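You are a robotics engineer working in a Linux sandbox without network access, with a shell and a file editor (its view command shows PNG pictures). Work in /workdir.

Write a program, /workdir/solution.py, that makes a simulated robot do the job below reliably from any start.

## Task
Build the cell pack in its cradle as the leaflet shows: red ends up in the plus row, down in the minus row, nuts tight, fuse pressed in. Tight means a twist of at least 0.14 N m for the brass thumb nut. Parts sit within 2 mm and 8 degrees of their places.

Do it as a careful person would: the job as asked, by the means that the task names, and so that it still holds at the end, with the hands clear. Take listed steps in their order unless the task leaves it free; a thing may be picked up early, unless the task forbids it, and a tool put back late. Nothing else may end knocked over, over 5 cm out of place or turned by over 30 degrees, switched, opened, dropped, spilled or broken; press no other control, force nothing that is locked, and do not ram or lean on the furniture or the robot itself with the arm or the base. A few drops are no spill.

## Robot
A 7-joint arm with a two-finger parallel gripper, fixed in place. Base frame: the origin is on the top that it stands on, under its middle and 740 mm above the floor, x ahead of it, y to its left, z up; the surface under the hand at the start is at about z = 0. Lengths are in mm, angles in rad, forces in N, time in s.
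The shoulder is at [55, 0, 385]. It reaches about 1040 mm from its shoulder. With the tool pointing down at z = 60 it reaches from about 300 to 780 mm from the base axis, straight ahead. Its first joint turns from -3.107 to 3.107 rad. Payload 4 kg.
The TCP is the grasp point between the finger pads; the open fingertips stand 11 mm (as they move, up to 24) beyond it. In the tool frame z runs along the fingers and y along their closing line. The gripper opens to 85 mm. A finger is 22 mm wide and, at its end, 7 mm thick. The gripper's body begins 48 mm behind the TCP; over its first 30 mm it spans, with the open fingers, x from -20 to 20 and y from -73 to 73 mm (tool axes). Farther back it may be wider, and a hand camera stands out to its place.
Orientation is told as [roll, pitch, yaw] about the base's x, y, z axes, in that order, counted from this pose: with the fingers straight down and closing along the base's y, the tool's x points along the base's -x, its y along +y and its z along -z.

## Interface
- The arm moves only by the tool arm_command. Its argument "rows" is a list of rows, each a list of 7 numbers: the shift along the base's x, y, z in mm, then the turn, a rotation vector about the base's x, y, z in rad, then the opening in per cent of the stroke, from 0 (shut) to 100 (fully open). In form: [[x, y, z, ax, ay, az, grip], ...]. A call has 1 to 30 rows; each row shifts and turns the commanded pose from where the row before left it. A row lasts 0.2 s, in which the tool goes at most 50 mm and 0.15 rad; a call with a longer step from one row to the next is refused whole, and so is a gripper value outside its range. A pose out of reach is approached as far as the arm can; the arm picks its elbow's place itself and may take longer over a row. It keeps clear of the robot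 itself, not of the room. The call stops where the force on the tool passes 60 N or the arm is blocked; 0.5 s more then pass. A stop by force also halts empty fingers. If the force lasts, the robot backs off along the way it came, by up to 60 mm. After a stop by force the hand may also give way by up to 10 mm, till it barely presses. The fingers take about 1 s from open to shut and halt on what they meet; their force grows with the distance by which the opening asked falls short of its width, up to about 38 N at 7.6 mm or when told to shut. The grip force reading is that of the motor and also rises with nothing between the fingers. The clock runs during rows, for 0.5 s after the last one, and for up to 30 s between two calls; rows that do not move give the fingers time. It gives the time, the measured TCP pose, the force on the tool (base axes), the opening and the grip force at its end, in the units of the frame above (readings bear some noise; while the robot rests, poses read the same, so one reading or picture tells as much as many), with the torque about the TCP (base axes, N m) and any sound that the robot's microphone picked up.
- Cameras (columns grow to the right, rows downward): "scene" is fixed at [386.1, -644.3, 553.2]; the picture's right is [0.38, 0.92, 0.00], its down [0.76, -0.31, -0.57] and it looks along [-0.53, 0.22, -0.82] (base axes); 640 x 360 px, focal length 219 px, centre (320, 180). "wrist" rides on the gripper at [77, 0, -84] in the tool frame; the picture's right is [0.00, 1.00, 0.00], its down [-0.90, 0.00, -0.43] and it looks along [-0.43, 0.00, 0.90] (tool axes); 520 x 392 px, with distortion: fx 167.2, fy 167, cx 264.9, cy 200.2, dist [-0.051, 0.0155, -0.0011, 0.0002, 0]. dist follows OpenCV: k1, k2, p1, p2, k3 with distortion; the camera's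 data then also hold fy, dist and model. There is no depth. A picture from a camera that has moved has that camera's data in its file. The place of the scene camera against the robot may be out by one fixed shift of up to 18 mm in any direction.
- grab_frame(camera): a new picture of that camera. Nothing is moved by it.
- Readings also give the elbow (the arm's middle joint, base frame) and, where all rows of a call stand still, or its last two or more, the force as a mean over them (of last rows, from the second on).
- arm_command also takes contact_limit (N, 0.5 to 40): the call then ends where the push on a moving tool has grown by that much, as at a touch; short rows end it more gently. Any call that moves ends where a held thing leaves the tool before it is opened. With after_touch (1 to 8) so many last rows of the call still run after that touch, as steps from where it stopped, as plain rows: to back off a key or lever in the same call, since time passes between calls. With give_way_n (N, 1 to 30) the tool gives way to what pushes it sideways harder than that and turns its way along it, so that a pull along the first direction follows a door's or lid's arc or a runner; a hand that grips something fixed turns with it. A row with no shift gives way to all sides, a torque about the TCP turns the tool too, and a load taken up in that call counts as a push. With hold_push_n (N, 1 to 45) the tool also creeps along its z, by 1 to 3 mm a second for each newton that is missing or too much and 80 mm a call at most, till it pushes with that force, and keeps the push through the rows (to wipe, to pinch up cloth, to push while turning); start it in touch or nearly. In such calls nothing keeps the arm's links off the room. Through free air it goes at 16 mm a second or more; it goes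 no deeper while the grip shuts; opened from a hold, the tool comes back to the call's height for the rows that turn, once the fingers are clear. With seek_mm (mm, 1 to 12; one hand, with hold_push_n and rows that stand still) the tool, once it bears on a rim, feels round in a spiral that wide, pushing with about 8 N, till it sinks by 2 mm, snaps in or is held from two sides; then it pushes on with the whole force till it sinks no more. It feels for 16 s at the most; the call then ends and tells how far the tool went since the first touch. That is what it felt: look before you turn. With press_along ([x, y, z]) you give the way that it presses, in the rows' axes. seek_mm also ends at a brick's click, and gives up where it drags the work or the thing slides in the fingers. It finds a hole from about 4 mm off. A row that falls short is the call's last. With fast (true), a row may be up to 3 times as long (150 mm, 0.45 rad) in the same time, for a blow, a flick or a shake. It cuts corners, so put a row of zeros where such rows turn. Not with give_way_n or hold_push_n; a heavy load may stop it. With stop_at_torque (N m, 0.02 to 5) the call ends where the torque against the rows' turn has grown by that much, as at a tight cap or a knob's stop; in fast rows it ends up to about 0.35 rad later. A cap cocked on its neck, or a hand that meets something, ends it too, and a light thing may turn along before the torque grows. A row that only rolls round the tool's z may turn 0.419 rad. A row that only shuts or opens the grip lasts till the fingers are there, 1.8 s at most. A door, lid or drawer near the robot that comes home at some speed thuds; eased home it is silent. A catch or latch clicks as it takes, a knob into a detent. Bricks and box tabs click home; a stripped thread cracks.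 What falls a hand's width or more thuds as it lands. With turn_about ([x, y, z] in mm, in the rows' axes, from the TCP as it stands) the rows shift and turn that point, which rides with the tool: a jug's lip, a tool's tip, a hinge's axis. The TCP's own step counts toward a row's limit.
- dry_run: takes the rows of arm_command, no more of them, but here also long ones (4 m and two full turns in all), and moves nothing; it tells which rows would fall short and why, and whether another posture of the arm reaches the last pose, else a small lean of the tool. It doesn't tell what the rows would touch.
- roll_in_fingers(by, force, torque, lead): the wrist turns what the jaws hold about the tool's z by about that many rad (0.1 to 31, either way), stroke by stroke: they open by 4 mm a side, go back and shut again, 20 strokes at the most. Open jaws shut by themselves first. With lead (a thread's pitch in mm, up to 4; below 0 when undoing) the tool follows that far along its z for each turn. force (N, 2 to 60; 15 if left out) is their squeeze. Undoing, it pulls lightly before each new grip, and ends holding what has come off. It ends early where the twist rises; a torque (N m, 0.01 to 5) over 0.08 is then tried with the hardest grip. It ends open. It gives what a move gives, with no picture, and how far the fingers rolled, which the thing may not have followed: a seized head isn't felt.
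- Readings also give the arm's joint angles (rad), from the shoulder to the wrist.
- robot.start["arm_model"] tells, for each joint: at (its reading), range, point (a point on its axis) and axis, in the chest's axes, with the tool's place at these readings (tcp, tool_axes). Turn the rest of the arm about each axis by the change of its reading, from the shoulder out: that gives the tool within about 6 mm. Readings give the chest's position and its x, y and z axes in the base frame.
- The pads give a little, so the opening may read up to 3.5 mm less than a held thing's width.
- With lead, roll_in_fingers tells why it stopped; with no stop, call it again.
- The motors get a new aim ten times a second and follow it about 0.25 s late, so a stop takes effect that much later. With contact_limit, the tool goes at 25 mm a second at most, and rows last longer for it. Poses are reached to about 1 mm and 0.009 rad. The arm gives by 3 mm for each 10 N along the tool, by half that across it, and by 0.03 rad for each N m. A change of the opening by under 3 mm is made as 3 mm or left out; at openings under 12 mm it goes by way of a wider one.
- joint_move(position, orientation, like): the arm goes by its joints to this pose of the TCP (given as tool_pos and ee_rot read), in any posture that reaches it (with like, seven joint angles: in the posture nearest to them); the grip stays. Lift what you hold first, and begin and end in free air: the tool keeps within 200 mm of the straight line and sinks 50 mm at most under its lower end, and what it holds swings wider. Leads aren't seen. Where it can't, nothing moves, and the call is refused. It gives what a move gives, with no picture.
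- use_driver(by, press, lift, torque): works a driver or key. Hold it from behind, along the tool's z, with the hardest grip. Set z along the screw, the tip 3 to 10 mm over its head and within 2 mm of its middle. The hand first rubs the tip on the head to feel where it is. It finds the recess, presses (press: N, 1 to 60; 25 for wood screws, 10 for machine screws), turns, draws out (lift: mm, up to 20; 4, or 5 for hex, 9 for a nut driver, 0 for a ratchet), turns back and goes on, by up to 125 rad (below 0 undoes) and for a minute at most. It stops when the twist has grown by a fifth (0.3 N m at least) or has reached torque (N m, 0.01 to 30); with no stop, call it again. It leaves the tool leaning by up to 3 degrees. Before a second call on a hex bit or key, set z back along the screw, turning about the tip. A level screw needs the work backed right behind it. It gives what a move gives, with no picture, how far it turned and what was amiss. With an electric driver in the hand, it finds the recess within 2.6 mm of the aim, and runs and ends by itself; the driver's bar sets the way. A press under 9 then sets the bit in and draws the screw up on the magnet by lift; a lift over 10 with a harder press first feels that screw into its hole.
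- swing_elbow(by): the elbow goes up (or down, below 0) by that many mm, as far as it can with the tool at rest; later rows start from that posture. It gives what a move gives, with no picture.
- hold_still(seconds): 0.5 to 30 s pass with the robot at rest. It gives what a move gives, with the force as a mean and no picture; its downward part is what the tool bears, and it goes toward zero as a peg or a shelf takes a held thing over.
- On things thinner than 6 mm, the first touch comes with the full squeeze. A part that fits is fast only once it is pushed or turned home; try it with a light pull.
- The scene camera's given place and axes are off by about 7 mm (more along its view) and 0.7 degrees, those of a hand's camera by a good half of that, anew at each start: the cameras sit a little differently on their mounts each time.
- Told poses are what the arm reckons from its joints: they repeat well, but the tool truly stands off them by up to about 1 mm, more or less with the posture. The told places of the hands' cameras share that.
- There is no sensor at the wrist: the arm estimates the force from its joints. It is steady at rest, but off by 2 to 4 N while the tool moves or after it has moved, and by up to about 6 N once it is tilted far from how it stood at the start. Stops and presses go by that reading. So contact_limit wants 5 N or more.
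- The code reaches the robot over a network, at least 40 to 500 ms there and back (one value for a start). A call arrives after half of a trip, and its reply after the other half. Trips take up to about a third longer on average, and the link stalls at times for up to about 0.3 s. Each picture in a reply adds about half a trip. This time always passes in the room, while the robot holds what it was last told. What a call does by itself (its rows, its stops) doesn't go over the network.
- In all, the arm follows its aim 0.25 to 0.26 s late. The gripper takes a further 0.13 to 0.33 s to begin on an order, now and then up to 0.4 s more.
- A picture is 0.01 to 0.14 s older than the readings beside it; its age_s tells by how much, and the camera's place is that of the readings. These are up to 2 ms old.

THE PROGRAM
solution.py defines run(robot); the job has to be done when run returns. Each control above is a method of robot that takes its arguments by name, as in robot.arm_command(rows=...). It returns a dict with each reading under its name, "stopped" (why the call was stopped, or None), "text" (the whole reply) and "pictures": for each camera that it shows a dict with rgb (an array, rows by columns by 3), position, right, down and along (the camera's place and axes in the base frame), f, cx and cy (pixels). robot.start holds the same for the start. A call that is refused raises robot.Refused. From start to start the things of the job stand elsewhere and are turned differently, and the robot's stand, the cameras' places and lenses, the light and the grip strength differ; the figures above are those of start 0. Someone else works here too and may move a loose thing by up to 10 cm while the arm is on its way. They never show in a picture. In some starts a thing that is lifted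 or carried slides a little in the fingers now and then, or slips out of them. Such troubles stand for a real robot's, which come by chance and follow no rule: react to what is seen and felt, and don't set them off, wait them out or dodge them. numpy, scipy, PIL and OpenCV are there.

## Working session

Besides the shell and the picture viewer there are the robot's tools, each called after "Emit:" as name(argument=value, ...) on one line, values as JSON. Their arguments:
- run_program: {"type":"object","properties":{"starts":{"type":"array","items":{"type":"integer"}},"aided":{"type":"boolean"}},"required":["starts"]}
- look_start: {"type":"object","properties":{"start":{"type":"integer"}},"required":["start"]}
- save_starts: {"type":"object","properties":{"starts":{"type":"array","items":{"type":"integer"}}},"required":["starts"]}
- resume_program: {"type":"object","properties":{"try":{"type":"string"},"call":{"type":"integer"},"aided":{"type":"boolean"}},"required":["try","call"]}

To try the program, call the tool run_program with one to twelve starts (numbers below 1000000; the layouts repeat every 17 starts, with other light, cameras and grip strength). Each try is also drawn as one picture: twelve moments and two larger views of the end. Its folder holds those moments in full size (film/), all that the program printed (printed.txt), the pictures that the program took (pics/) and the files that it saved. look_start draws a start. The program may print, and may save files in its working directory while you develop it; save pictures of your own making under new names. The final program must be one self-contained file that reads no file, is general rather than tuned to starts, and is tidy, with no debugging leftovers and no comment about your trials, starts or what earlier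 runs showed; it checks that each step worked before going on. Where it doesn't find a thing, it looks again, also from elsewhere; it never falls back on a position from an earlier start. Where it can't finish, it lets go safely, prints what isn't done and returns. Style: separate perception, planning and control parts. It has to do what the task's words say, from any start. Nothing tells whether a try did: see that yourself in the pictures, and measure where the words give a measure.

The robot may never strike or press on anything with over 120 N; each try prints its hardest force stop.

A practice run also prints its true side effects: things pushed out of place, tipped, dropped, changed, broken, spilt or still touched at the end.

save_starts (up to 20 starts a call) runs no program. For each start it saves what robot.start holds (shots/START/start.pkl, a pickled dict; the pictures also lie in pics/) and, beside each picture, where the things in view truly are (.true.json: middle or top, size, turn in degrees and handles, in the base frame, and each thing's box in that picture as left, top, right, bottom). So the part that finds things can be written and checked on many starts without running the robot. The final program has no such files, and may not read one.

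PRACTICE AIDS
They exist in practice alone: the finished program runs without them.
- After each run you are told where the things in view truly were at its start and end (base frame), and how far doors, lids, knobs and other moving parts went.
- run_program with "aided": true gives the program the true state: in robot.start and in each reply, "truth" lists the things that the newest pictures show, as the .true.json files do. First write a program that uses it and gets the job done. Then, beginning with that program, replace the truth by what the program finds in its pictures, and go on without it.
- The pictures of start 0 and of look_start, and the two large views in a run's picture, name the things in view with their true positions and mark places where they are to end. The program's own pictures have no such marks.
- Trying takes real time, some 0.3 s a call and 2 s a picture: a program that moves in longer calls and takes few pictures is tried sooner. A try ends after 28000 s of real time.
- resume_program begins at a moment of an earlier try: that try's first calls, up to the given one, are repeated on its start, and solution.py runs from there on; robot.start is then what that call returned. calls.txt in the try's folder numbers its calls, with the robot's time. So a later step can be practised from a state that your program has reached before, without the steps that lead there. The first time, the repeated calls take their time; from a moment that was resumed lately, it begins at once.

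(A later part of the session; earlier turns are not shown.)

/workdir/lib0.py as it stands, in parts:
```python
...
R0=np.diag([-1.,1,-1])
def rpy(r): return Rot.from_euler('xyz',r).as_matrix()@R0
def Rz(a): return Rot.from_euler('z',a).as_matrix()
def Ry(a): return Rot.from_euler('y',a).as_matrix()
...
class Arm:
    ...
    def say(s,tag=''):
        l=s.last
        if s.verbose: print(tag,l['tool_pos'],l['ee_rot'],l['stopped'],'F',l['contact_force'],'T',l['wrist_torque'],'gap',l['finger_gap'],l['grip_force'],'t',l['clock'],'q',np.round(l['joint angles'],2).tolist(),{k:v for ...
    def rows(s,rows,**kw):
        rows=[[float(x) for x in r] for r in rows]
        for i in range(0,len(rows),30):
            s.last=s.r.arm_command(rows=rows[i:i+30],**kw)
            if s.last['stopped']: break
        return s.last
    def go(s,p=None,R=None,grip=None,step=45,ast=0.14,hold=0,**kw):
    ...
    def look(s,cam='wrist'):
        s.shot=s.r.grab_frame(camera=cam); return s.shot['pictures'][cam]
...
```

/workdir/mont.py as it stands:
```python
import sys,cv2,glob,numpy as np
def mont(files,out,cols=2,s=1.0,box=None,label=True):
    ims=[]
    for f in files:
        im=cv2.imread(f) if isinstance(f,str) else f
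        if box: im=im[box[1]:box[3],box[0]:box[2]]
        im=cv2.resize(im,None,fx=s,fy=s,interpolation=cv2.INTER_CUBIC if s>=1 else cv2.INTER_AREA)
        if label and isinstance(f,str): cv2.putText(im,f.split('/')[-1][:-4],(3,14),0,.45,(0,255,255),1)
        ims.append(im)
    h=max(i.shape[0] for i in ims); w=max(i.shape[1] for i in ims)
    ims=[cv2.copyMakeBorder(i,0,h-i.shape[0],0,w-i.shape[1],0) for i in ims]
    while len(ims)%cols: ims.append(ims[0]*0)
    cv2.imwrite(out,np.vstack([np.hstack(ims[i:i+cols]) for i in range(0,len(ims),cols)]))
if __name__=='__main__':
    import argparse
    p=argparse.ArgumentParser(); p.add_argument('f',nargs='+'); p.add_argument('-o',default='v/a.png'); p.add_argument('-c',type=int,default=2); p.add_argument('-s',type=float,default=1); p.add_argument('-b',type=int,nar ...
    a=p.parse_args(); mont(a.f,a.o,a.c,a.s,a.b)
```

View /workdir/v/a.png

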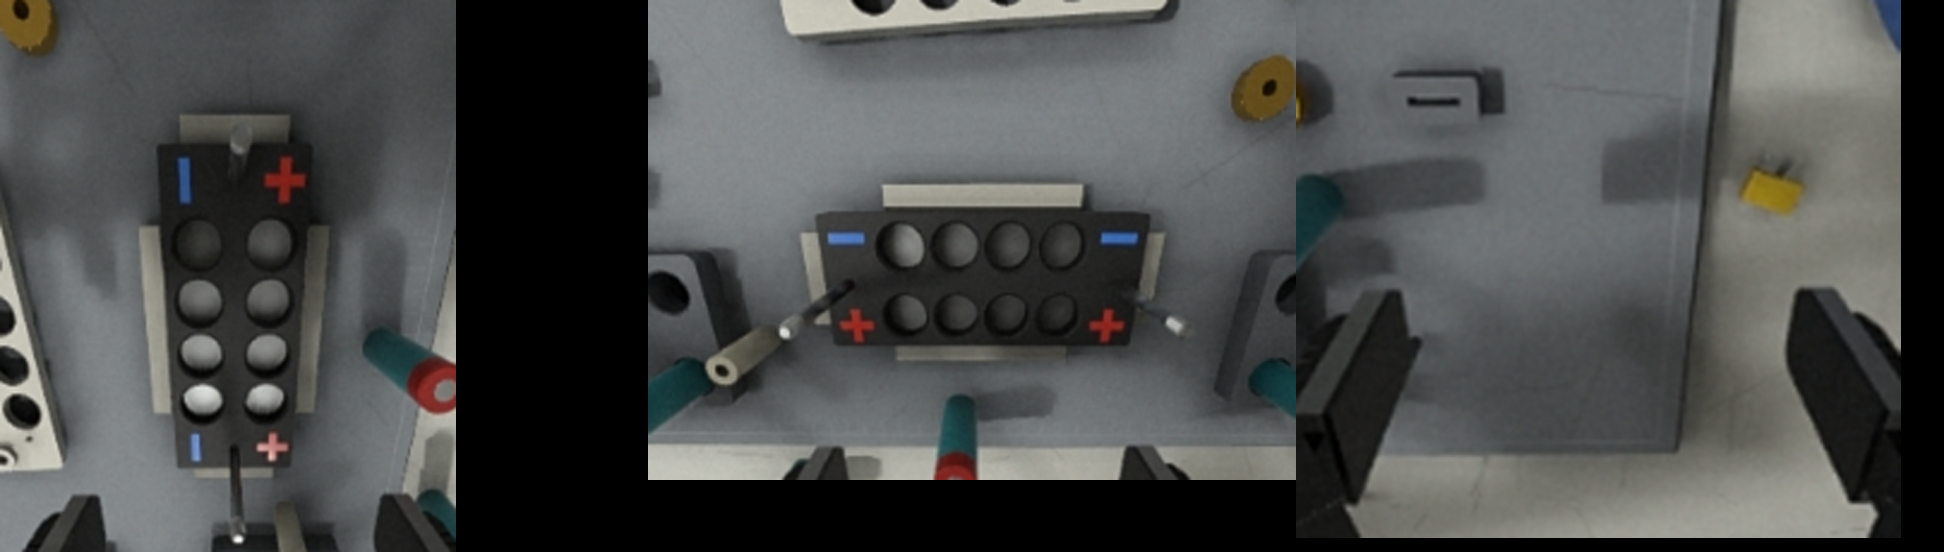

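View /workdir/runs/005_start2/film.png

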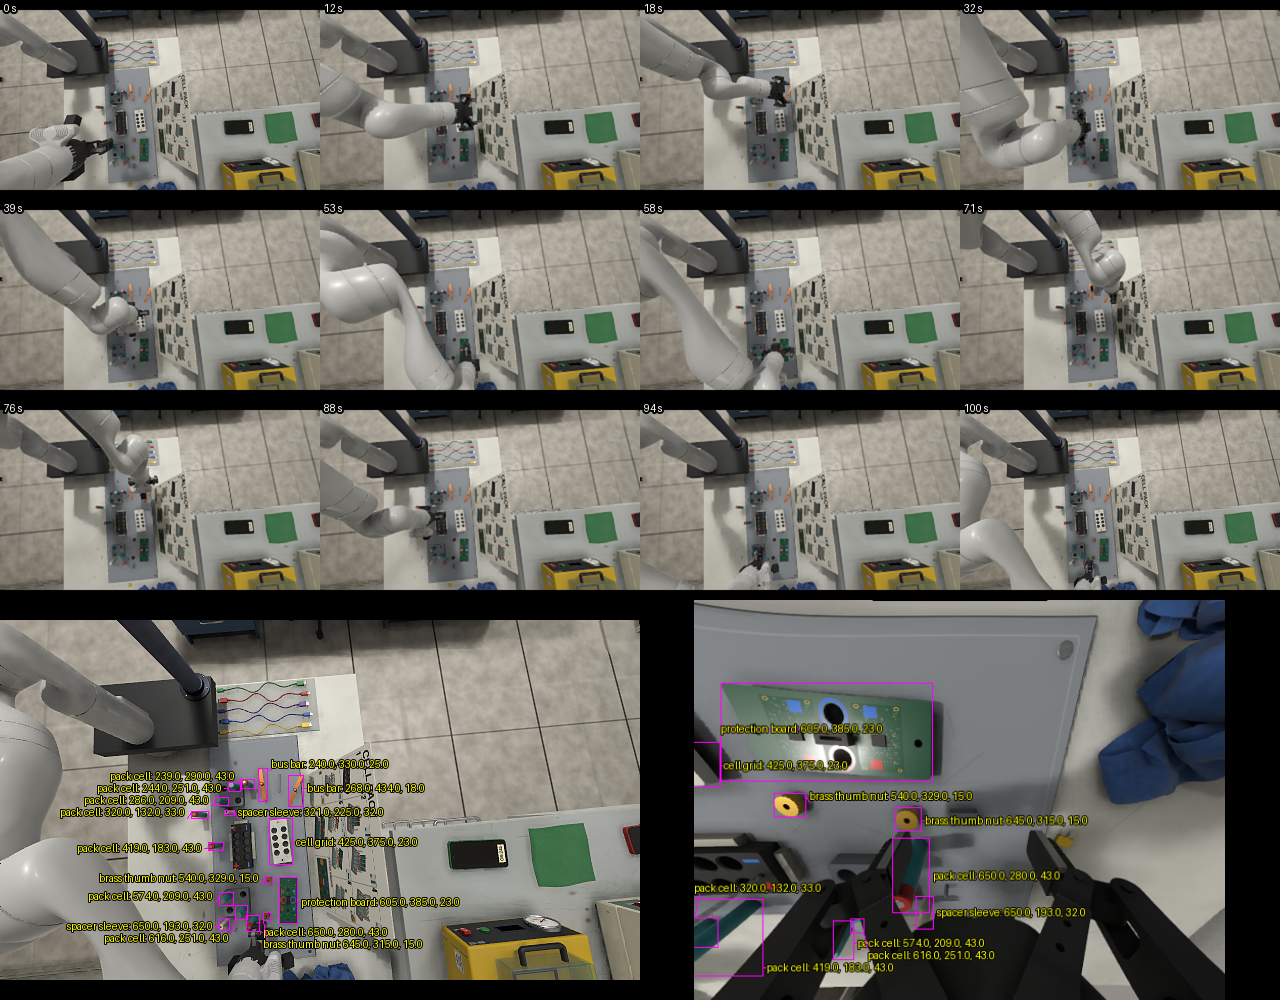

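```bash
cd /workdir; python3 - <<'E'
import glob,cv2
from mont import mont
ims=[]
for s in range(2,17):
    im=cv2.imread(f'shots/{s}/pics/000_scene.png'); cv2.putText(im,str(s),(5,30),0,1,(0,255,255),2); ims.append(im)
mont(ims,'v/a.png',4,.75)
E
```

```text
(no output)
```

View /workdir/v/a.png

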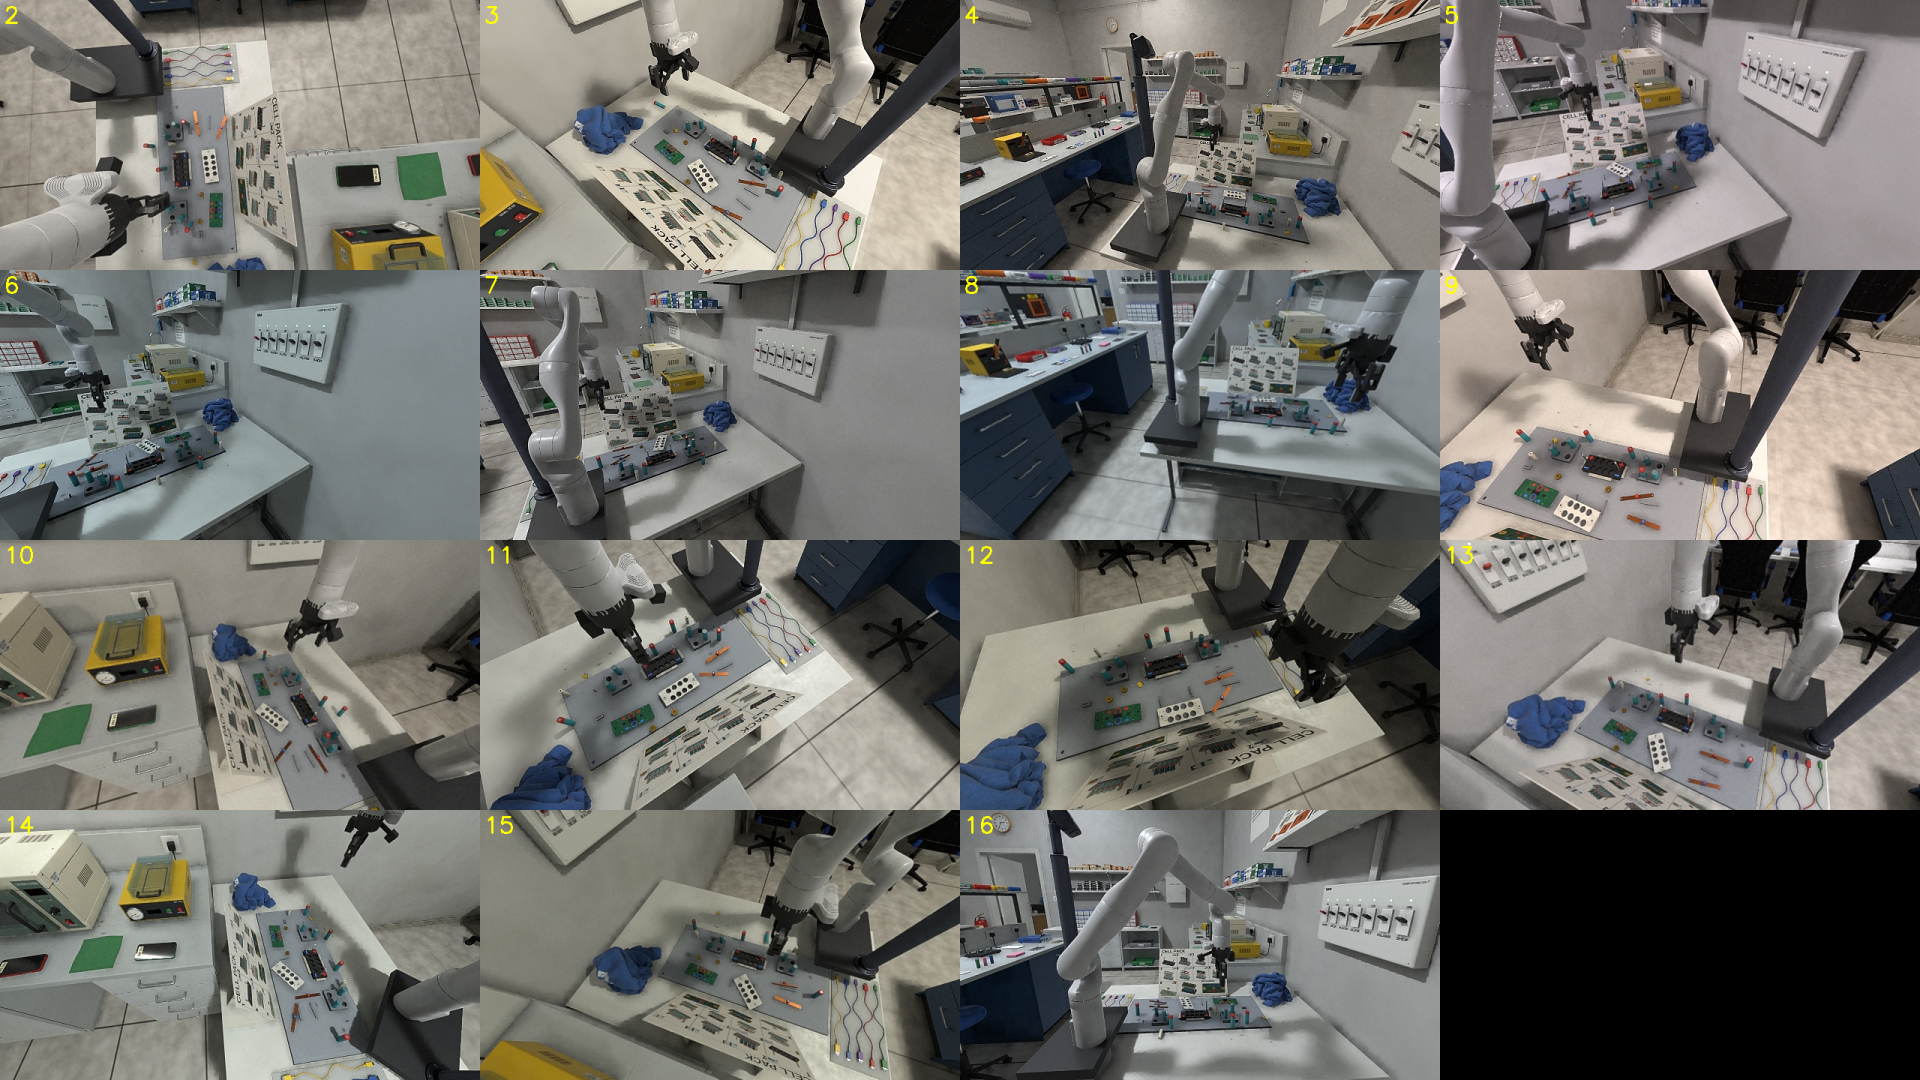

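```bash
cd /workdir; cat > dv.py <<'E'
import numpy as np, cv2, json, glob
from scipy.spatial.transform import Rotation as Rot
from scipy.optimize import least_squares
def load(f):
    d=json.load(open(f[:-4]+'.json')); d['rgb']=cv2.imread(f)[:,:,::-1].copy(); return d
def pics(run,cam='wrist'): return sorted(glob.glob(f'{run}/pics/*{cam}.png'),key=lambda f:int(f.split('/')[-1].split('_')[0]))
class V:
    def __init__(s,d,m=np.zeros(6)):
        s.d=d; s.rgb=d['rgb']; s.A0=np.array([d['right'],d['down'],d['along']],float); u,_,vt=np.linalg.svd(s.A0); s.A0=u@vt
        s.C0=np.array(d['position'],float); s.k=d.get('dist',[0]*5); s.f=np.array([d['f'],d.get('fy',d['f'])]); s.c=np.array([d['cx'],d['cy']]); s.set(m)
    def set(s,m):
        s.A=Rot.from_rotvec(m[3:6]).as_matrix()@s.A0; s.C=s.C0+m[:3]@s.A0
    def project(s,P):
        q=(np.asarray(P,float)-s.C)@s.A.T; x=q[...,0]/q[...,2]; y=q[...,1]/q[...,2]; k1,k2,p1,p2,k3=s.k
        r=x*x+y*y; g=1+r*(k1+r*(k2+r*k3))
        return np.stack([x*g+2*p1*x*y+p2*(r+2*x*x),y*g+p1*(r+2*y*y)+2*p2*x*y],-1)*s.f+s.c
    def ray(s,uv):
        K=np.array([[s.f[0],0,s.c[0]],[0,s.f[1],s.c[1]],[0,0,1]])
        n=cv2.undistortPointsIter(np.asarray(uv,float).reshape(-1,1,2),K,np.array(s.k,float),None,None,(3,30,1e-8)).reshape(-1,2)
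        d=np.c_[n,np.ones(len(n))]@s.A; return d/np.linalg.norm(d,axis=1)[:,None]
    def hit(s,uv,z):
        d=s.ray(uv); return s.C+d*((z-s.C[2])/d[:,2])[:,None]
    def ortho(s,c,z,w,h,res=0.2,yaw=0,grid=10):
        X,Y=np.meshgrid(np.arange(-w/2,w/2,res),-np.arange(-h/2,h/2,res))
        P=np.stack([c[0]+X*np.cos(yaw)-Y*np.sin(yaw),c[1]+X*np.sin(yaw)+Y*np.cos(yaw),X*0+z],-1)
        uv=s.project(P).astype(np.float32)
        im=cv2.remap(s.rgb[:,:,::-1].copy(),uv[...,0],uv[...,1],cv2.INTER_CUBIC)
        if grid:
            for x in np.arange(-(w/2//grid)*grid,w/2,grid):
                for y in np.arange(-(h/2//grid)*grid,h/2,grid):
                    cv2.drawMarker(im,(int(round((x+w/2)/res)),int(round((y+h/2)/res))),(0,255,255) if x or y else (255,0,255),0,5)
        return im
E
python3 - <<'E'
from dv import *
from mont import mont
f=pics('runs/005_start2')[1:]
v=[V(load(x)) for x in f]
mont([v[20].ortho((430,255),26,170,90),v[22].ortho((430,255),26,170,90),v[12].ortho((425,375),23,170,90,yaw=np.radians(3)),v[15].ortho((605,385),19,170,90,yaw=np.radians(-5)),v[18].ortho((268,434),13,170,40,yaw=np.radians(-27))],'v/a.png',2,1)
E
```

```text
(no output)
```

View /workdir/v/a.png

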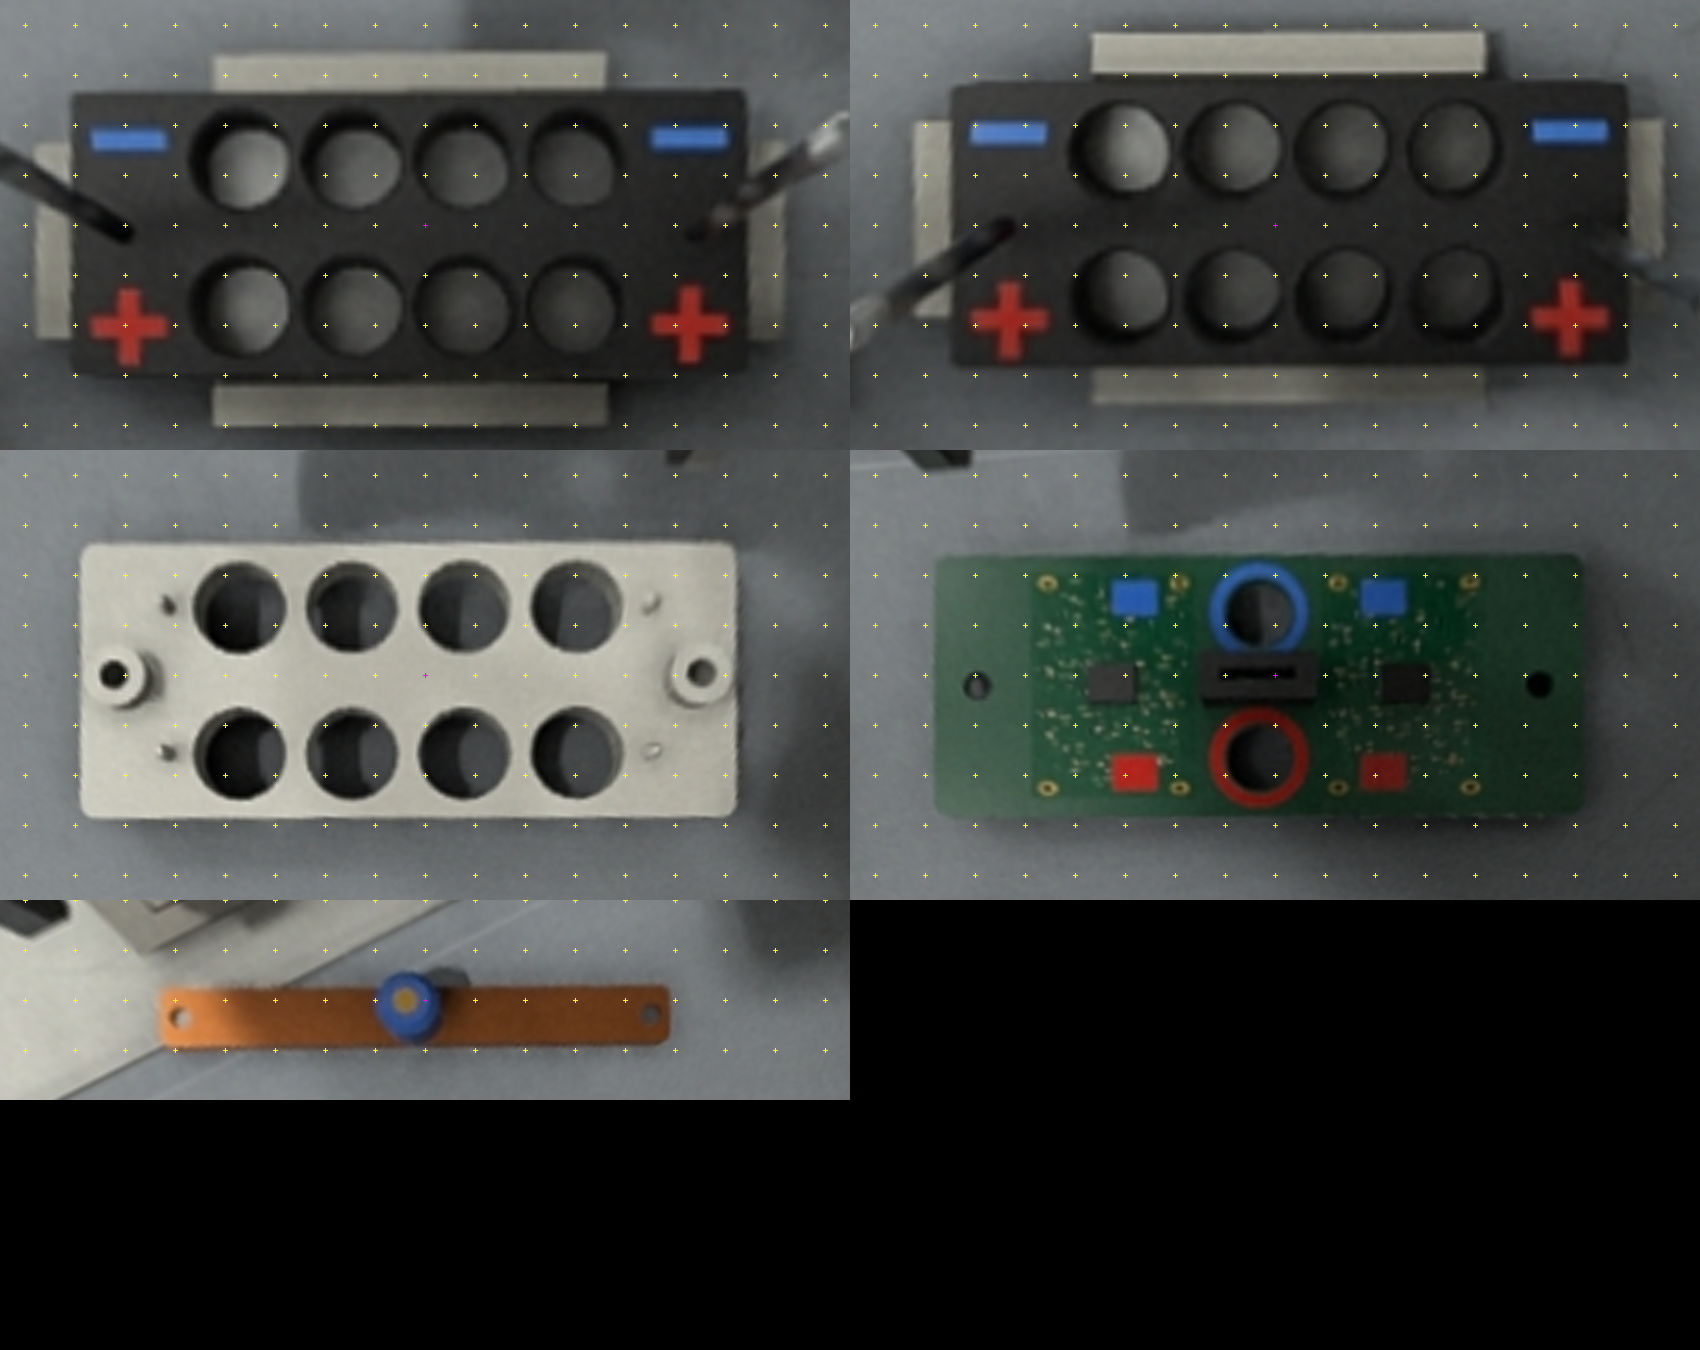

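```bash
cd /workdir; cat > meas.py <<'E'
from dv import *
from scipy.ndimage import map_coordinates, gaussian_filter1d
CH={'red':(1,-.5,-.5),'teal':(-1,.5,.5),'green':(-.5,1,-.5),'blue':(-.5,-.5,1),'yellow':(.5,.5,-1),'orange':(1,0,-1),'light':(.33,.33,.33),'dark':(-.33,-.33,-.33)}
def circ(c,r,n=24,hole=False):
    a=np.arange(n)*2*np.pi/n; N=np.c_[np.cos(a),np.sin(a),0*a]
    return np.array(c)+r*N,(-N if hole else N)
def rect(c,w,h,m=1.2,n=(6,6),hole=False):
    P=[];N=[]
    for s in(-1,1):
        for t in np.linspace(-1,1,n[0]): P.append([t*(w/2-m),s*h/2,0]);N.append([0,s,0])
        for t in np.linspace(-1,1,n[1]): P.append([s*w/2,t*(h/2-m),0]);N.append([s,0,0])
    N=np.array(N,float)
    return np.array(P)+c,(-N if hole else N)
def plus(c,L,w):
    P=[];N=[]
    for ax in(0,1):
        for s in(-1,1):
            for t in (0.55,0.7,0.85):
                for q in(-1,1):
                    p=[s*t*L/2,q*w/2];n=[0,q]
                    P.append((p if ax==0 else p[::-1])+[0]);N.append((n if ax==0 else n[::-1])+[0])
            p=[s*L/2,0];n=[s,0];P.append((p if ax==0 else p[::-1])+[0]);N.append((n if ax==0 else n[::-1])+[0])
    return np.array(P)+c,np.array(N,float)
def find(v,P,N,ch,L):
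    p=v.project(P); T=np.cross([0,0,1.],N); t=v.project(P+.1*T)-p; n=np.c_[t[:,1],-t[:,0]]; n/=np.linalg.norm(n,axis=1)[:,None]
    n*=np.sign(((v.project(P+.1*N)-p)*n).sum(1))[:,None]
    s=np.arange(-L-1.5,L+1.51,.25); q=p[:,None]+s[None,:,None]*n[:,None]
    im=v.rgb@np.array(CH[ch]); pr=map_coordinates(im,[q[...,1],q[...,0]],order=1,mode='nearest')
    g=-gaussian_filter1d(pr,2.2,axis=1,order=1,mode='nearest')*4
    w=g*np.exp(-.5*(s/L)**2)*(abs(s)<=L); i=np.clip(w.argmax(1),1,len(s)-2); k=np.arange(len(P))
    for _ in range(3): i=np.clip(i+np.where(g[k,i+1]>g[k,i],1,np.where(g[k,i-1]>g[k,i],-1,0)),1,len(s)-2)
    a,b,c=g[k,i-1],g[k,i],g[k,i+1]; o=s[i]+.25*np.clip(.5*(a-c)/np.minimum(a-2*b+c,-1e-9),-1,1)
    ok=(b>4)&(b>.35*np.median(b))&(abs(o)<L)&(p[:,0]>3)&(p[:,0]<516)&(p[:,1]>5)&(p[:,1]<260)
    return p+o[:,None]*n,n,ok
def fit(views,par,free,model,Ls=(6,4,2,1.5,1.5),show=True):
    """model(par)-> list of (view idxs,P,N,channel,only_hidden)"""
    for L in Ls:
        for v in views: v.set(np.array([par['m%d'%i] for i in range(6)]))
        obs=[]
        for j,(vi,P,N,ch,hid) in enumerate(model(par)):
            for i in vi:
                q,n,ok=find(views[i],P,N,ch,L)
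                s=((views[i].C-P)*N).sum(1)
                if hid==1: ok&=s<2
                if hid==2: ok&=s>2
                obs.append((j,i,q[ok],n[ok],ok))
        def res(x,split=False):
            p=dict(par,**dict(zip(free,x))); M=model(p)
            for v in views: v.set(np.array([p['m%d'%i] for i in range(6)]))
            r=[((views[i].project(M[j][1][ok])-q)*n).sum(1)+p.get('bias',0) for j,i,q,n,ok in obs]
            return r if split else np.concatenate(r)
        r=least_squares(res,[par[k] for k in free],loss='cauchy',f_scale=max(.25,L/6),x_scale='jac',max_nfev=12); par.update(zip(free,r.x))
    if show:
        sd=np.sqrt(np.diag(np.linalg.pinv(r.jac.T@r.jac)))*.2
        print('n',len(r.fun),'mad',np.median(abs(r.fun)).round(3),' '.join('%s=%.*f(%.2f)'%(k,4 if k in('m3','m4','m5') or 'yaw' in k else 2,par[k],s) for k,s in zip(free,sd)))
    return par
def put(p,n,prim):
    R=Rot.from_euler('z',p[n+'yaw']).as_matrix(); return prim[0]@R.T+[p[n+'x'],p[n+'y'],0],prim[1]@R.T
E
cat > m1.py <<'E'
from meas import *
f=pics('runs/005_start2')[1:]
views=[V(load(x)) for x in f]
par=dict(m0=0,m1=0,m2=0,m3=0,m4=0,m5=0,bias=0,gx=425,gy=375,gyaw=np.radians(3),gz=23,gL=134,gW=56,pitch=23,row=15,gr=9.5,
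 cx=430,cy=255,cyaw=0,cz=25,mx=57,py=-19.5,my=18.5,mL=15,mw=4,px=605,pyy=385,pyaw=np.radians(-5),pz=19,sx=25.7,sy=18,sw=9.5,sh=7.5,ro=10.3,ri=7)
def model(p):
    M=[];G=[12,13,14]
    M.append((G,*put(p,'g',rect([0,0,p['gz']],p['gL'],p['gW'],5,(20,10))),'light',1))
    for i in range(4):
        for s in(-1,1): M.append((G,*put(p,'g',circ([(i-1.5)*p['pitch'],s*p['row'],p['gz']],p['gr'],hole=True)),'light',1))
    C=[20,21,22];q=dict(p,px=p['px'],py=p['pyy'])
    for s in(-1,1):
        M.append((C,*put(p,'c',plus([s*p['mx'],p['py'],p['cz']],p['mL'],p['mw'])),'red',0))
        M.append((C,*put(p,'c',rect([s*p['mx'],p['my'],p['cz']],p['mL'],p['mw'],1.8,(6,1))),'blue',0))
        for t,ch in((1,'blue'),(-1,'red')):
            M.append(([15,16,17],*put(q,'p',rect([s*p['sx'],t*p['sy'],p['pz']],p['sw'],p['sh'],1.8,(4,3))),ch,0))
    return M
M6=['m%d'%i for i in range(6)]
pose='gx gy gyaw cx cy cyaw px pyy pyaw'.split()
fit(views,par,M6[:3]+pose,model,(8,6,4))
fit(views,par,M6+pose+'bias gL gW pitch row gr cz mx py my mL mw pz sx sy sw sh'.split(),model,(3,2,1.5))
import pickle; pickle.dump(par,open('par.pkl','wb'))
E
python3 m1.py
```

```text
n 803 mad 0.198 m0=-3.31(0.01) m1=1.07(0.01) m2=-2.57(0.03) gx=424.81(0.01) gy=374.34(0.01) gyaw=0.0542(0.00) cx=429.85(0.03) cy=254.85(0.02) cyaw=0.0033(0.00) px=604.87(0.03) pyy=384.34(0.02) pyaw=-0.0845(0.00)
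n 805 mad 0.092 m0=-1.80(0.80) m1=-2.56(0.59) m2=16.12(3.44) m3=0.0038(0.00) m4=0.0171(0.01) m5=-0.0443(0.02) gx=424.90(0.02) gy=374.39(0.01) gyaw=0.0068(0.03) cx=429.20(0.29) cy=243.30(0.01) cyaw=-0.0448(0.03) px=604.66(0.03) pyy=384.31(0.03) pyaw=-0.1323(0.03) bias=0.42(0.10) gL=112.88(3.75) gW=46.95(1.58) pitch=19.44(0.64) row=12.67(0.42) gr=8.19(0.27) cz=33.92(1.54) mx=48.48(1.57) py=-5.19(0.52) my=27.13(0.52) mL=12.30(0.46) mw=2.93(0.21) pz=18.60(0.15) sx=21.68(0.71) sy=15.26(0.50) sw=7.34(0.29) sh=5.65(0.24)
```

```bash
cd /workdir; cat lib0.py > solution.py; cat >> solution.py <<'E'
def run(robot):
    a=Arm(robot); a.verbose=False
    a.go([430,250,200],rpy([0,0,-np.pi/2]),grip=100)
    def at(p,yaw,tilt=0,roll=0):
        a.go(p,Rz(yaw)@Ry(tilt)@Rot.from_euler('x',roll).as_matrix()@R0,hold=3); a.look()
    h=np.pi/2
    for p in ([430,255,135],[370,255,135],[490,255,135],[430,210,135],[430,255,220]): at(p,-h)
    at([430,255,150],-h,.45); at([430,300,150],-h,-.45); at([430,255,150],-h,0,.4); at([430,255,150],-h,0,-.4)
    for p in ([430,255,135],[380,255,135],[380,300,135]): at(p,np.pi)
    for p in ([430,255,135],[430,300,135],[520,320,135],[340,320,135],[430,380,90],[520,380,70],[600,400,70],[680,380,70],[330,390,70],[240,400,70]): at(p,h)
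    a.go([430,300,150]); at([430,255,135],0); at([480,255,135],0)
    for p in ([640,200,135],[200,260,135],[150,380,200]): at(p,-h)
    a.go([430,255,140]); 
    for g in (75,50,25,0):
        a.rows([[0,0,0,0,0,0,g]]); a.look(); print('grip',g,a.last['finger_gap'],a.last['grip_force'],a.last['clock'])
    a.grip=0
    def rel(d,n=1):
        p=a.p; a.rows([[*d,0,0,0,a.grip]]+[[0,0,0,0,0,0,a.grip]]*(n-1)); print(d,np.round(a.p-p,2),a.last['tool_pos'],a.last['ee_rot'],a.last['contact_force'],a.last['clock'])
    for d in ([0,0,0],[0,0,0],[.3,0,0],[.3,0,0],[.3,0,0],[-.3,0,0],[-.3,0,0],[0,.5,0],[0,-.5,0],[0,0,-20],[0,0,0],[0,0,20],[0,0,0],[40,0,0],[0,0,0],[-40,0,0],[0,0,0]): rel(d)
    a.go([520,350,100]); a.go([520,410,45],hold=2); a.say('pre')
    for i in range(2):
        a.rows([[0,0,-2,0,0,0,0]]*10,contact_limit=5); a.say('touch'); rel([0,0,0],3); rel([0,0,8])
    print(a.last['text'])
E
```

```text
(no output)
```

Emit:
run_program(starts=[2])

```text
start 2: the program ran to its end; ended at 103 s after 91 calls; force stops 0; side effects: none; picture: runs/006_start2/film.png
truly, at the start (base frame, mm): pack cell middle [320.0, 132.0, 33.0], turned 178.0 degrees; pack cell middle [244.0, 251.0, 43.0], turned 0.0 degrees; pack cell middle [286.0, 209.0, 43.0], turned 0.0 degrees; pack cell middle [239.0, 290.0, 43.0], turned 77.0 degrees; pack cell middle [574.0, 209.0, 43.0], turned 0.0 degrees; pack cell middle [650.0, 280.0, 43.0], turned -71.0 degrees; pack cell middle [419.0, 183.0, 43.0], turned -33.0 degrees; pack cell middle [616.0, 251.0, 43.0], turned 0.0 degrees; spacer sleeve middle [321.0, 225.0, 32.0], turned 14.0 degrees; bus bar middle [240.0, 330.0, 25.0], turned 5.0 degrees; spacer sleeve middle [650.0, 193.0, 32.0], turned 151.0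 degrees; bus bar middle [268.0, 434.0, 18.0], turned -27.0 degrees; cell grid middle [425.0, 375.0, 23.0], turned 3.0 degrees; protection board middle [605.0, 385.0, 23.0], turned -5.0 degrees; brass thumb nut middle [540.0, 329.0, 15.0], turned -85.0 degrees; brass thumb nut middle [645.0, 315.0, 15.0], turned 0.0 degrees
truly, at the end (base frame, mm): pack cell middle [320.0, 132.0, 33.0], turned 178.0 degrees; pack cell middle [244.0, 251.0, 43.0], turned 0.0 degrees; pack cell middle [286.0, 209.0, 43.0], turned 0.0 degrees; pack cell middle [239.0, 290.0, 43.0], turned 77.0 degrees; pack cell middle [419.0, 183.0, 43.0], turned -33.0 degrees; pack cell middle [616.0, 251.0, 43.0], turned 0.0 degrees; spacer sleeve middle [321.0, 225.0, 32.0], turned 14.0 degrees; bus bar middle [240.0, 330.0, 25.0], turned 5.0 degrees; spacer sleeve middle [650.0, 193.0, 32.0], turned 151.0 degrees; bus bar middle [268.0, 434.0, 18.0], turned -27.0 degrees; cell grid middle [425.0, 375.0, 23.0], turned 3.0 degrees; protection board middle [605.0, 385.0, 23.0], turned -5.0 degrees; brass thumb nut middle [645.0, 315.0, 15.0], turned 0.0 degrees; blade fuse middle [805.0, 281.0, 3.0], turned -20.0 degrees; cell pack work board middle [430.0, 305.0, 13.0], turned 0.0 degrees; cell holder middle [430.0, 255.0, 53.0], turned 0.0 degrees
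grip 75 64.4 0.1 75.8
grip 50 42.4 0.1 77.2
grip 25 21.1 0.0 78.5
grip 0 0.0 29.0 79.7
[0, 0, 0] [0. 0. 0.] [430.5, 255.0, 140.0] [-0.003, -0.007, -1.576] [-1.6, -0.5, -0.2] 80.5
[0, 0, 0] [0. 0. 0.] [430.5, 255.0, 140.0] [-0.003, -0.007, -1.576] [-1.7, -0.5, -0.2] 81.3
[0.3, 0, 0] [0. 0. 0.] [430.5, 255.0, 140.0] [-0.003, -0.007, -1.576] [-1.7, -0.4, -0.2] 82.0
[0.3, 0, 0] [0. 0. 0.] [430.5, 255.0, 140.0] [-0.003, -0.007, -1.576] [-1.7, -0.4, -0.2] 82.8
[0.3, 0, 0] [0. 0. 0.] [430.5, 255.0, 140.0] [-0.003, -0.007, -1.576] [-1.7, -0.5, -0.2] 83.5
[-0.3, 0, 0] [0. 0. 0.] [430.5, 255.0, 140.0] [-0.003, -0.007, -1.576] [-1.7, -0.4, -0.2] 84.3
[-0.3, 0, 0] [0. 0. 0.] [430.5, 255.0, 140.0] [-0.003, -0.007, -1.576] [-1.7, -0.4, -0.2] 85.0
[0, 0.5, 0] [0. 0. 0.] [430.5, 255.0, 140.0] [-0.003, -0.007, -1.576] [-1.7, -0.4, -0.2] 85.8
[0, -0.5, 0] [0. 0. 0.] [430.5, 255.0, 140.0] [-0.003, -0.007, -1.576] [-1.7, -0.4, -0.2] 86.5
[0, 0, -20] [ -0.6  -0.3 -20.5] [429.9, 254.7, 119.5] [-0.005, -0.007, -1.576] [-0.8, -0.2, 0.1] 87.3
[0, 0, 0] [0.3 0.  0.4] [430.2, 254.7, 119.9] [-0.003, -0.007, -1.576] [-0.8, -0.2, 0.1] 88.0
[0, 0, 20] [ 0.6  0.1 19.9] [430.8, 254.8, 139.8] [-0.004, -0.005, -1.576] [0.2, -0.4, -1.9] 88.8
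[0, 0, 0] [0. 0. 0.] [430.8, 254.8, 139.8] [-0.004, -0.007, -1.576] [0.2, -0.3, -2.0] 89.5
[40, 0, 0] [38.8 -0.2 -0.6] [469.6, 254.6, 139.2] [-0.007, -0.007, -1.576] [-1.3, 0.4, -0.7] 90.3
[0, 0, 0] [0.7 0.  0. ] [470.3, 254.6, 139.2] [-0.003, -0.007, -1.576] [-1.6, 0.1, -0.7] 91.0
[-40, 0, 0] [-40.   -0.2   0.2] [430.3, 254.4, 139.4] [-0.002, -0.005, -1.578] [-0.2, 0.6, -0.2] 91.8
[0, 0, 0] [0.4 0.  0.4] [430.7, 254.4, 139.8] [-0.003, -0.007, -1.576] [-0.7, 0.9, -0.6] 92.5
[0, 0, 0] [0.2 0.1 0.1] [520.5, 410.0, 34.0] [0.0, -0.003, -1.569] [0.0, -0.5, 0.9] 98.8
[0, 0, 8] [-0.5 -0.7  8.1] [520.0, 409.3, 42.1] [0.0, -0.003, -1.569] [-0.4, -0.1, -1.3] 99.5
[0, 0, 0] [0.2 0.1 0.1] [520.4, 409.7, 33.9] [0.0, -0.003, -1.569] [-0.4, 0.6, 0.3] 102.5
[0, 0, 8] [-0.1  0.1  7.5] [520.3, 409.8, 41.4] [0.0, -0.003, -1.569] [-0.8, 0.3, -0.1] 103.3
clock: 103.3
tool_pos: [520.3, 409.8, 41.4]
ee_rot: [0.0, -0.003, -1.569]
contact_force: [-0.8, 0.3, -0.1]
wrist_torque: [-0.01, 0.01, 0.01]
finger_gap: 0.0
grip_force: 28.5
joint angles: [0.801, 1.141, 0.159, 1.161, -0.188, 0.855, 0.963]
elbow: [331.0, 271.2, 559.0]
joints allow a turn about the tool's z of: [4.538, -2.793]
chest position: [-0.1, 0.1, 384.9]
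chest axes: [[1.0, 0.0, 0.0], [0.0, 1.0, 0.0], [0.0, 0.0, 1.0]]
```

```bash
cd /workdir; cat > m1.py <<'E'
from meas import *
import pickle
f=pics('runs/006_start2')[1:28]+pics('runs/005_start2')[13:24]
views=[V(load(x)) for x in f]
def sees(c,d=230): 
    o=[]
    for i,v in enumerate(views):
        u=v.project(c)
        if np.linalg.norm(v.C-c)<d and (c-v.C)@v.A[2]>50 and 60<u[0]<460 and 30<u[1]<215: o.append(i)
    return o
par=dict(m0=-3.3,m1=1.07,m2=-2.57,m3=0,m4=0,m5=0,bias=0,gx=424.8,gy=374.3,gyaw=np.radians(3),gz=23,gL=134,gW=56,pitch=23,row=15,gr=9.5,
 cx=430,cy=255,cyaw=0,cz=25,mx=57,py=-19.5,my=18.5,mL=15,mw=4,px=604.9,pyy=384.3,pyaw=np.radians(-5),pz=19,sx=25.7,sy=18,sw=9.5,sh=7.5,ro=10.3,ri=7)
G=sees(np.array([425,375,23.]));C=sees(np.array([430,255,25.]),290);P=sees(np.array([605,385,19.]))
def model(p):
    M=[]
    M.append((G,*put(p,'g',rect([0,0,p['gz']],p['gL'],p['gW'],5,(20,10))),'light',1))
    for i in range(4):
        for s in(-1,1): M.append((G,*put(p,'g',circ([(i-1.5)*p['pitch'],s*p['row'],p['gz']],p['gr'],hole=True)),'light',1))
    q=dict(p,px=p['px'],py=p['pyy'])
    for s in(-1,1):
        M.append((C,*put(p,'c',plus([s*p['mx'],p['py'],p['cz']],p['mL'],p['mw'])),'red',0))
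        M.append((C,*put(p,'c',rect([s*p['mx'],p['my'],p['cz']],p['mL'],p['mw'],1.8,(6,1))),'blue',0))
        for t,ch in((1,'blue'),(-1,'red')):
            M.append((P,*put(q,'p',rect([s*p['sx'],t*p['sy'],p['pz']],p['sw'],p['sh'],1.8,(4,3))),ch,0))
    return M
if __name__=='__main__':
  print(len(G),len(C),len(P))
  M6=['m%d'%i for i in range(6)]
  pose='gx gy gyaw cx cy cyaw px pyy pyaw'.split()
  fit(views,par,M6+pose+['cz'],model,(4,3))
  fit(views,par,M6+pose+'gz gL gW pitch row gr cz mx py my mL mw pz sx sy sw sh'.replace(' py ',' ').split(),model,(2,1.5))
  pickle.dump(par,open('par.pkl','wb'))
E
time python3 m1.py
```

```text
14 23 4
n 3786 mad 0.221 m0=-3.45(0.02) m1=0.74(0.03) m2=-2.76(0.02) m3=0.0029(0.00) m4=-0.0007(0.00) m5=-0.0031(0.00) gx=424.72(0.01) gy=374.35(0.01) gyaw=0.0520(0.00) cx=429.75(0.01) cy=254.82(0.01) cyaw=0.0005(0.00) px=604.92(0.03) pyy=384.24(0.02) pyaw=-0.0873(0.00) cz=26.18(0.03)
n 3770 mad 0.124 m0=-3.35(0.03) m1=1.79(0.04) m2=-4.68(0.04) m3=0.0025(0.00) m4=-0.0002(0.00) m5=-0.0033(0.00) gx=424.76(0.01) gy=374.26(0.01) gyaw=0.0518(0.00) cx=429.74(0.01) cy=254.81(0.02) cyaw=0.0000(0.00) px=604.81(0.02) pyy=384.25(0.02) pyaw=-0.0874(0.00) gz=25.33(0.06) gL=133.96(0.05) gW=56.01(0.05) pitch=22.96(0.01) row=14.96(0.01) gr=9.36(0.01) cz=28.35(0.05) mx=56.95(0.02) my=18.51(0.02) mL=15.39(0.04) mw=4.50(0.02) pz=20.34(0.09) sx=25.55(0.03) sy=18.00(0.02) sw=9.31(0.05) sh=7.31(0.04)
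real	0m6.732s
user	0m8.750s
sys	0m0.134s
```

```bash
cd /workdir; cat > m2.py <<'E'
from m1 import *
par=pickle.load(open('par.pkl','rb'))
par.update(nx=540,ny=328.5,nyaw=0,nz=20,nr=10,nh=2.3,ax=419,ay=183,ayaw=0,az=75,ar=9,ai=4,bz=29,rod=58,bh=2.8,br=6.5,ph=2.8,prod=58,ring=10.3,ringi=7,prow=15,kr=9.6,kz=27,kp=23,krow=15,
  ux=240,uy=330,uyaw=np.radians(5),uz=20,uL=106,uW=12,uh=2.3,uhx=49,upz=32,upr=6,sz=54,sr=6.5,sh2=3,ex=321,ey=225,eyaw=0,hz=28,hL=16,hW=2)
N=sees(np.array([540,329,20.]),200);A=sees(np.array([419,183,75.]),200);U=sees(np.array([240,330,20.]),260);E=sees(np.array([321,225,54.]),220)
def model2(p):
    M=model(p);q=dict(p,px=p['px'],py=p['pyy'])
    M.append((N,*put(p,'n',circ([0,0,p['nz']],p['nr'],32)),'yellow',1))
    M.append((N,*put(p,'n',circ([0,0,p['nz']],p['nh'],12,True)),'yellow',1))
    M.append((A,*put(p,'a',circ([0,0,p['az']],p['ar'],32)),'red',1))
    M.append((E,*put(p,'e',circ([0,0,p['sz']],p['sr'],24)),'light',1))
    M.append((E,*put(p,'e',circ([0,0,p['sz']],p['sh2'],12,True)),'light',1))
    M.append((U,*put(p,'u',rect([0,0,p['uz']],p['uL'],p['uW'],4,(14,3))),'orange',1))
    M.append((U,*put(p,'u',circ([0,0,p['upz']],p['upr'],16)),'red',1))
    M.append((P,*put(q,'p',rect([0,0,p['hz']],p['hL'],p['hW'],1,(8,1),True)),'light',0))
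    for s in(-1,1):
        M.append((U,*put(p,'u',circ([s*p['uhx'],0,p['uz']],p['uh'],12,True)),'orange',1))
        M.append((G,*put(p,'g',circ([s*p['rod'],0,p['bz']],p['bh'],12,True)),'light',1))
        M.append((P,*put(q,'p',circ([s*p['prod'],0,p['pz']],p['ph'],12,True)),'light',1))
        M.append((P,*put(q,'p',circ([0,s*p['prow'],p['pz']],p['ring'],24)),'blue' if s>0 else 'red',0))
        M.append((P,*put(q,'p',circ([0,s*p['prow'],p['pz']],p['ringi'],24,True)),'blue' if s>0 else 'red',1))
        for i in range(4): M.append((C,*put(p,'c',circ([(i-1.5)*p['kp'],s*p['krow'],p['cz']],p['kr'],16,True)),'light',2))
    return M
if __name__=='__main__':
  print(len(N),len(A),len(U),len(E))
  fit(views,par,'nx ny nz nr nh ax ay az ar bz rod bh ph prod ring ringi prow kr kp krow ux uy uyaw uz uL uW uh uhx upz upr sz sr sh2 ex ey hz hL hW'.split(),model2,(3,2,1.5))
  pickle.dump(par,open('par2.pkl','wb'))
  from mont import mont
  for v in views: v.set(np.array([par['m%d'%i] for i in range(6)]))
  def side(v,c,ax,w,h,res=.2,z0=0):
    X,Z=np.meshgrid(np.arange(-w/2,w/2,res),z0+h-np.arange(0,h,res))
    Pp=np.stack([c[0]+X*ax[0],c[1]+X*ax[1],Z],-1); uv=v.project(Pp).astype(np.float32)
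    im=cv2.remap(v.rgb[:,:,::-1].copy(),uv[...,0],uv[...,1],cv2.INTER_CUBIC)
    for x in np.arange(-(w/2//10)*10,w/2,10):
        for z in np.arange(z0,z0+h,10): cv2.drawMarker(im,(int((x+w/2)/res),int((z0+h-z)/res)),(0,255,255) if x else (255,0,255),0,5)
    return im
  def mosaic(z,c,w,h,res,idx):
    L=np.array([views[i].ortho(c,z,w,h,res,grid=0) for i in idx]); return L
  im1=views[24].ortho((630,280),20,260,260,.4,grid=20); im2=views[25].ortho((230,280),20,260,260,.4,grid=20); im3=views[26].ortho((130,230),10,390,390,.6,grid=30)
  mont([im1,im2,im3],'v/a.png',3)
E
time python3 m2.py
```

```text
6 8 6 7
n 6329 mad 0.154 nx=539.58(0.03) ny=328.33(0.03) nz=20.14(0.07) nr=9.91(0.04) nh=2.25(0.05) ax=418.74(0.03) ay=182.55(0.04) az=74.28(0.10) ar=8.94(0.03) bz=29.61(0.10) rod=57.90(0.03) bh=2.66(0.03) ph=2.88(0.05) prod=58.01(0.07) ring=10.17(0.02) ringi=7.32(0.02) prow=15.05(0.02) kr=10.03(0.02) kp=22.89(0.02) krow=15.09(0.02) ux=239.69(0.03) uy=329.66(0.02) uyaw=0.0879(0.00) uz=20.03(0.06) uL=106.51(0.12) uW=12.13(0.05) uh=1.93(0.04) uhx=48.83(0.05) upz=31.37(0.15) upr=5.67(0.08) sz=54.25(0.11) sr=6.55(0.04) sh2=2.71(0.05) ex=320.96(0.06) ey=224.21(0.03) hz=28.27(0.12) hL=12.26(0.00) hW=2.29(0.07)
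real	0m7.843s
user	0m8.861s
sys	0m0.124s
```

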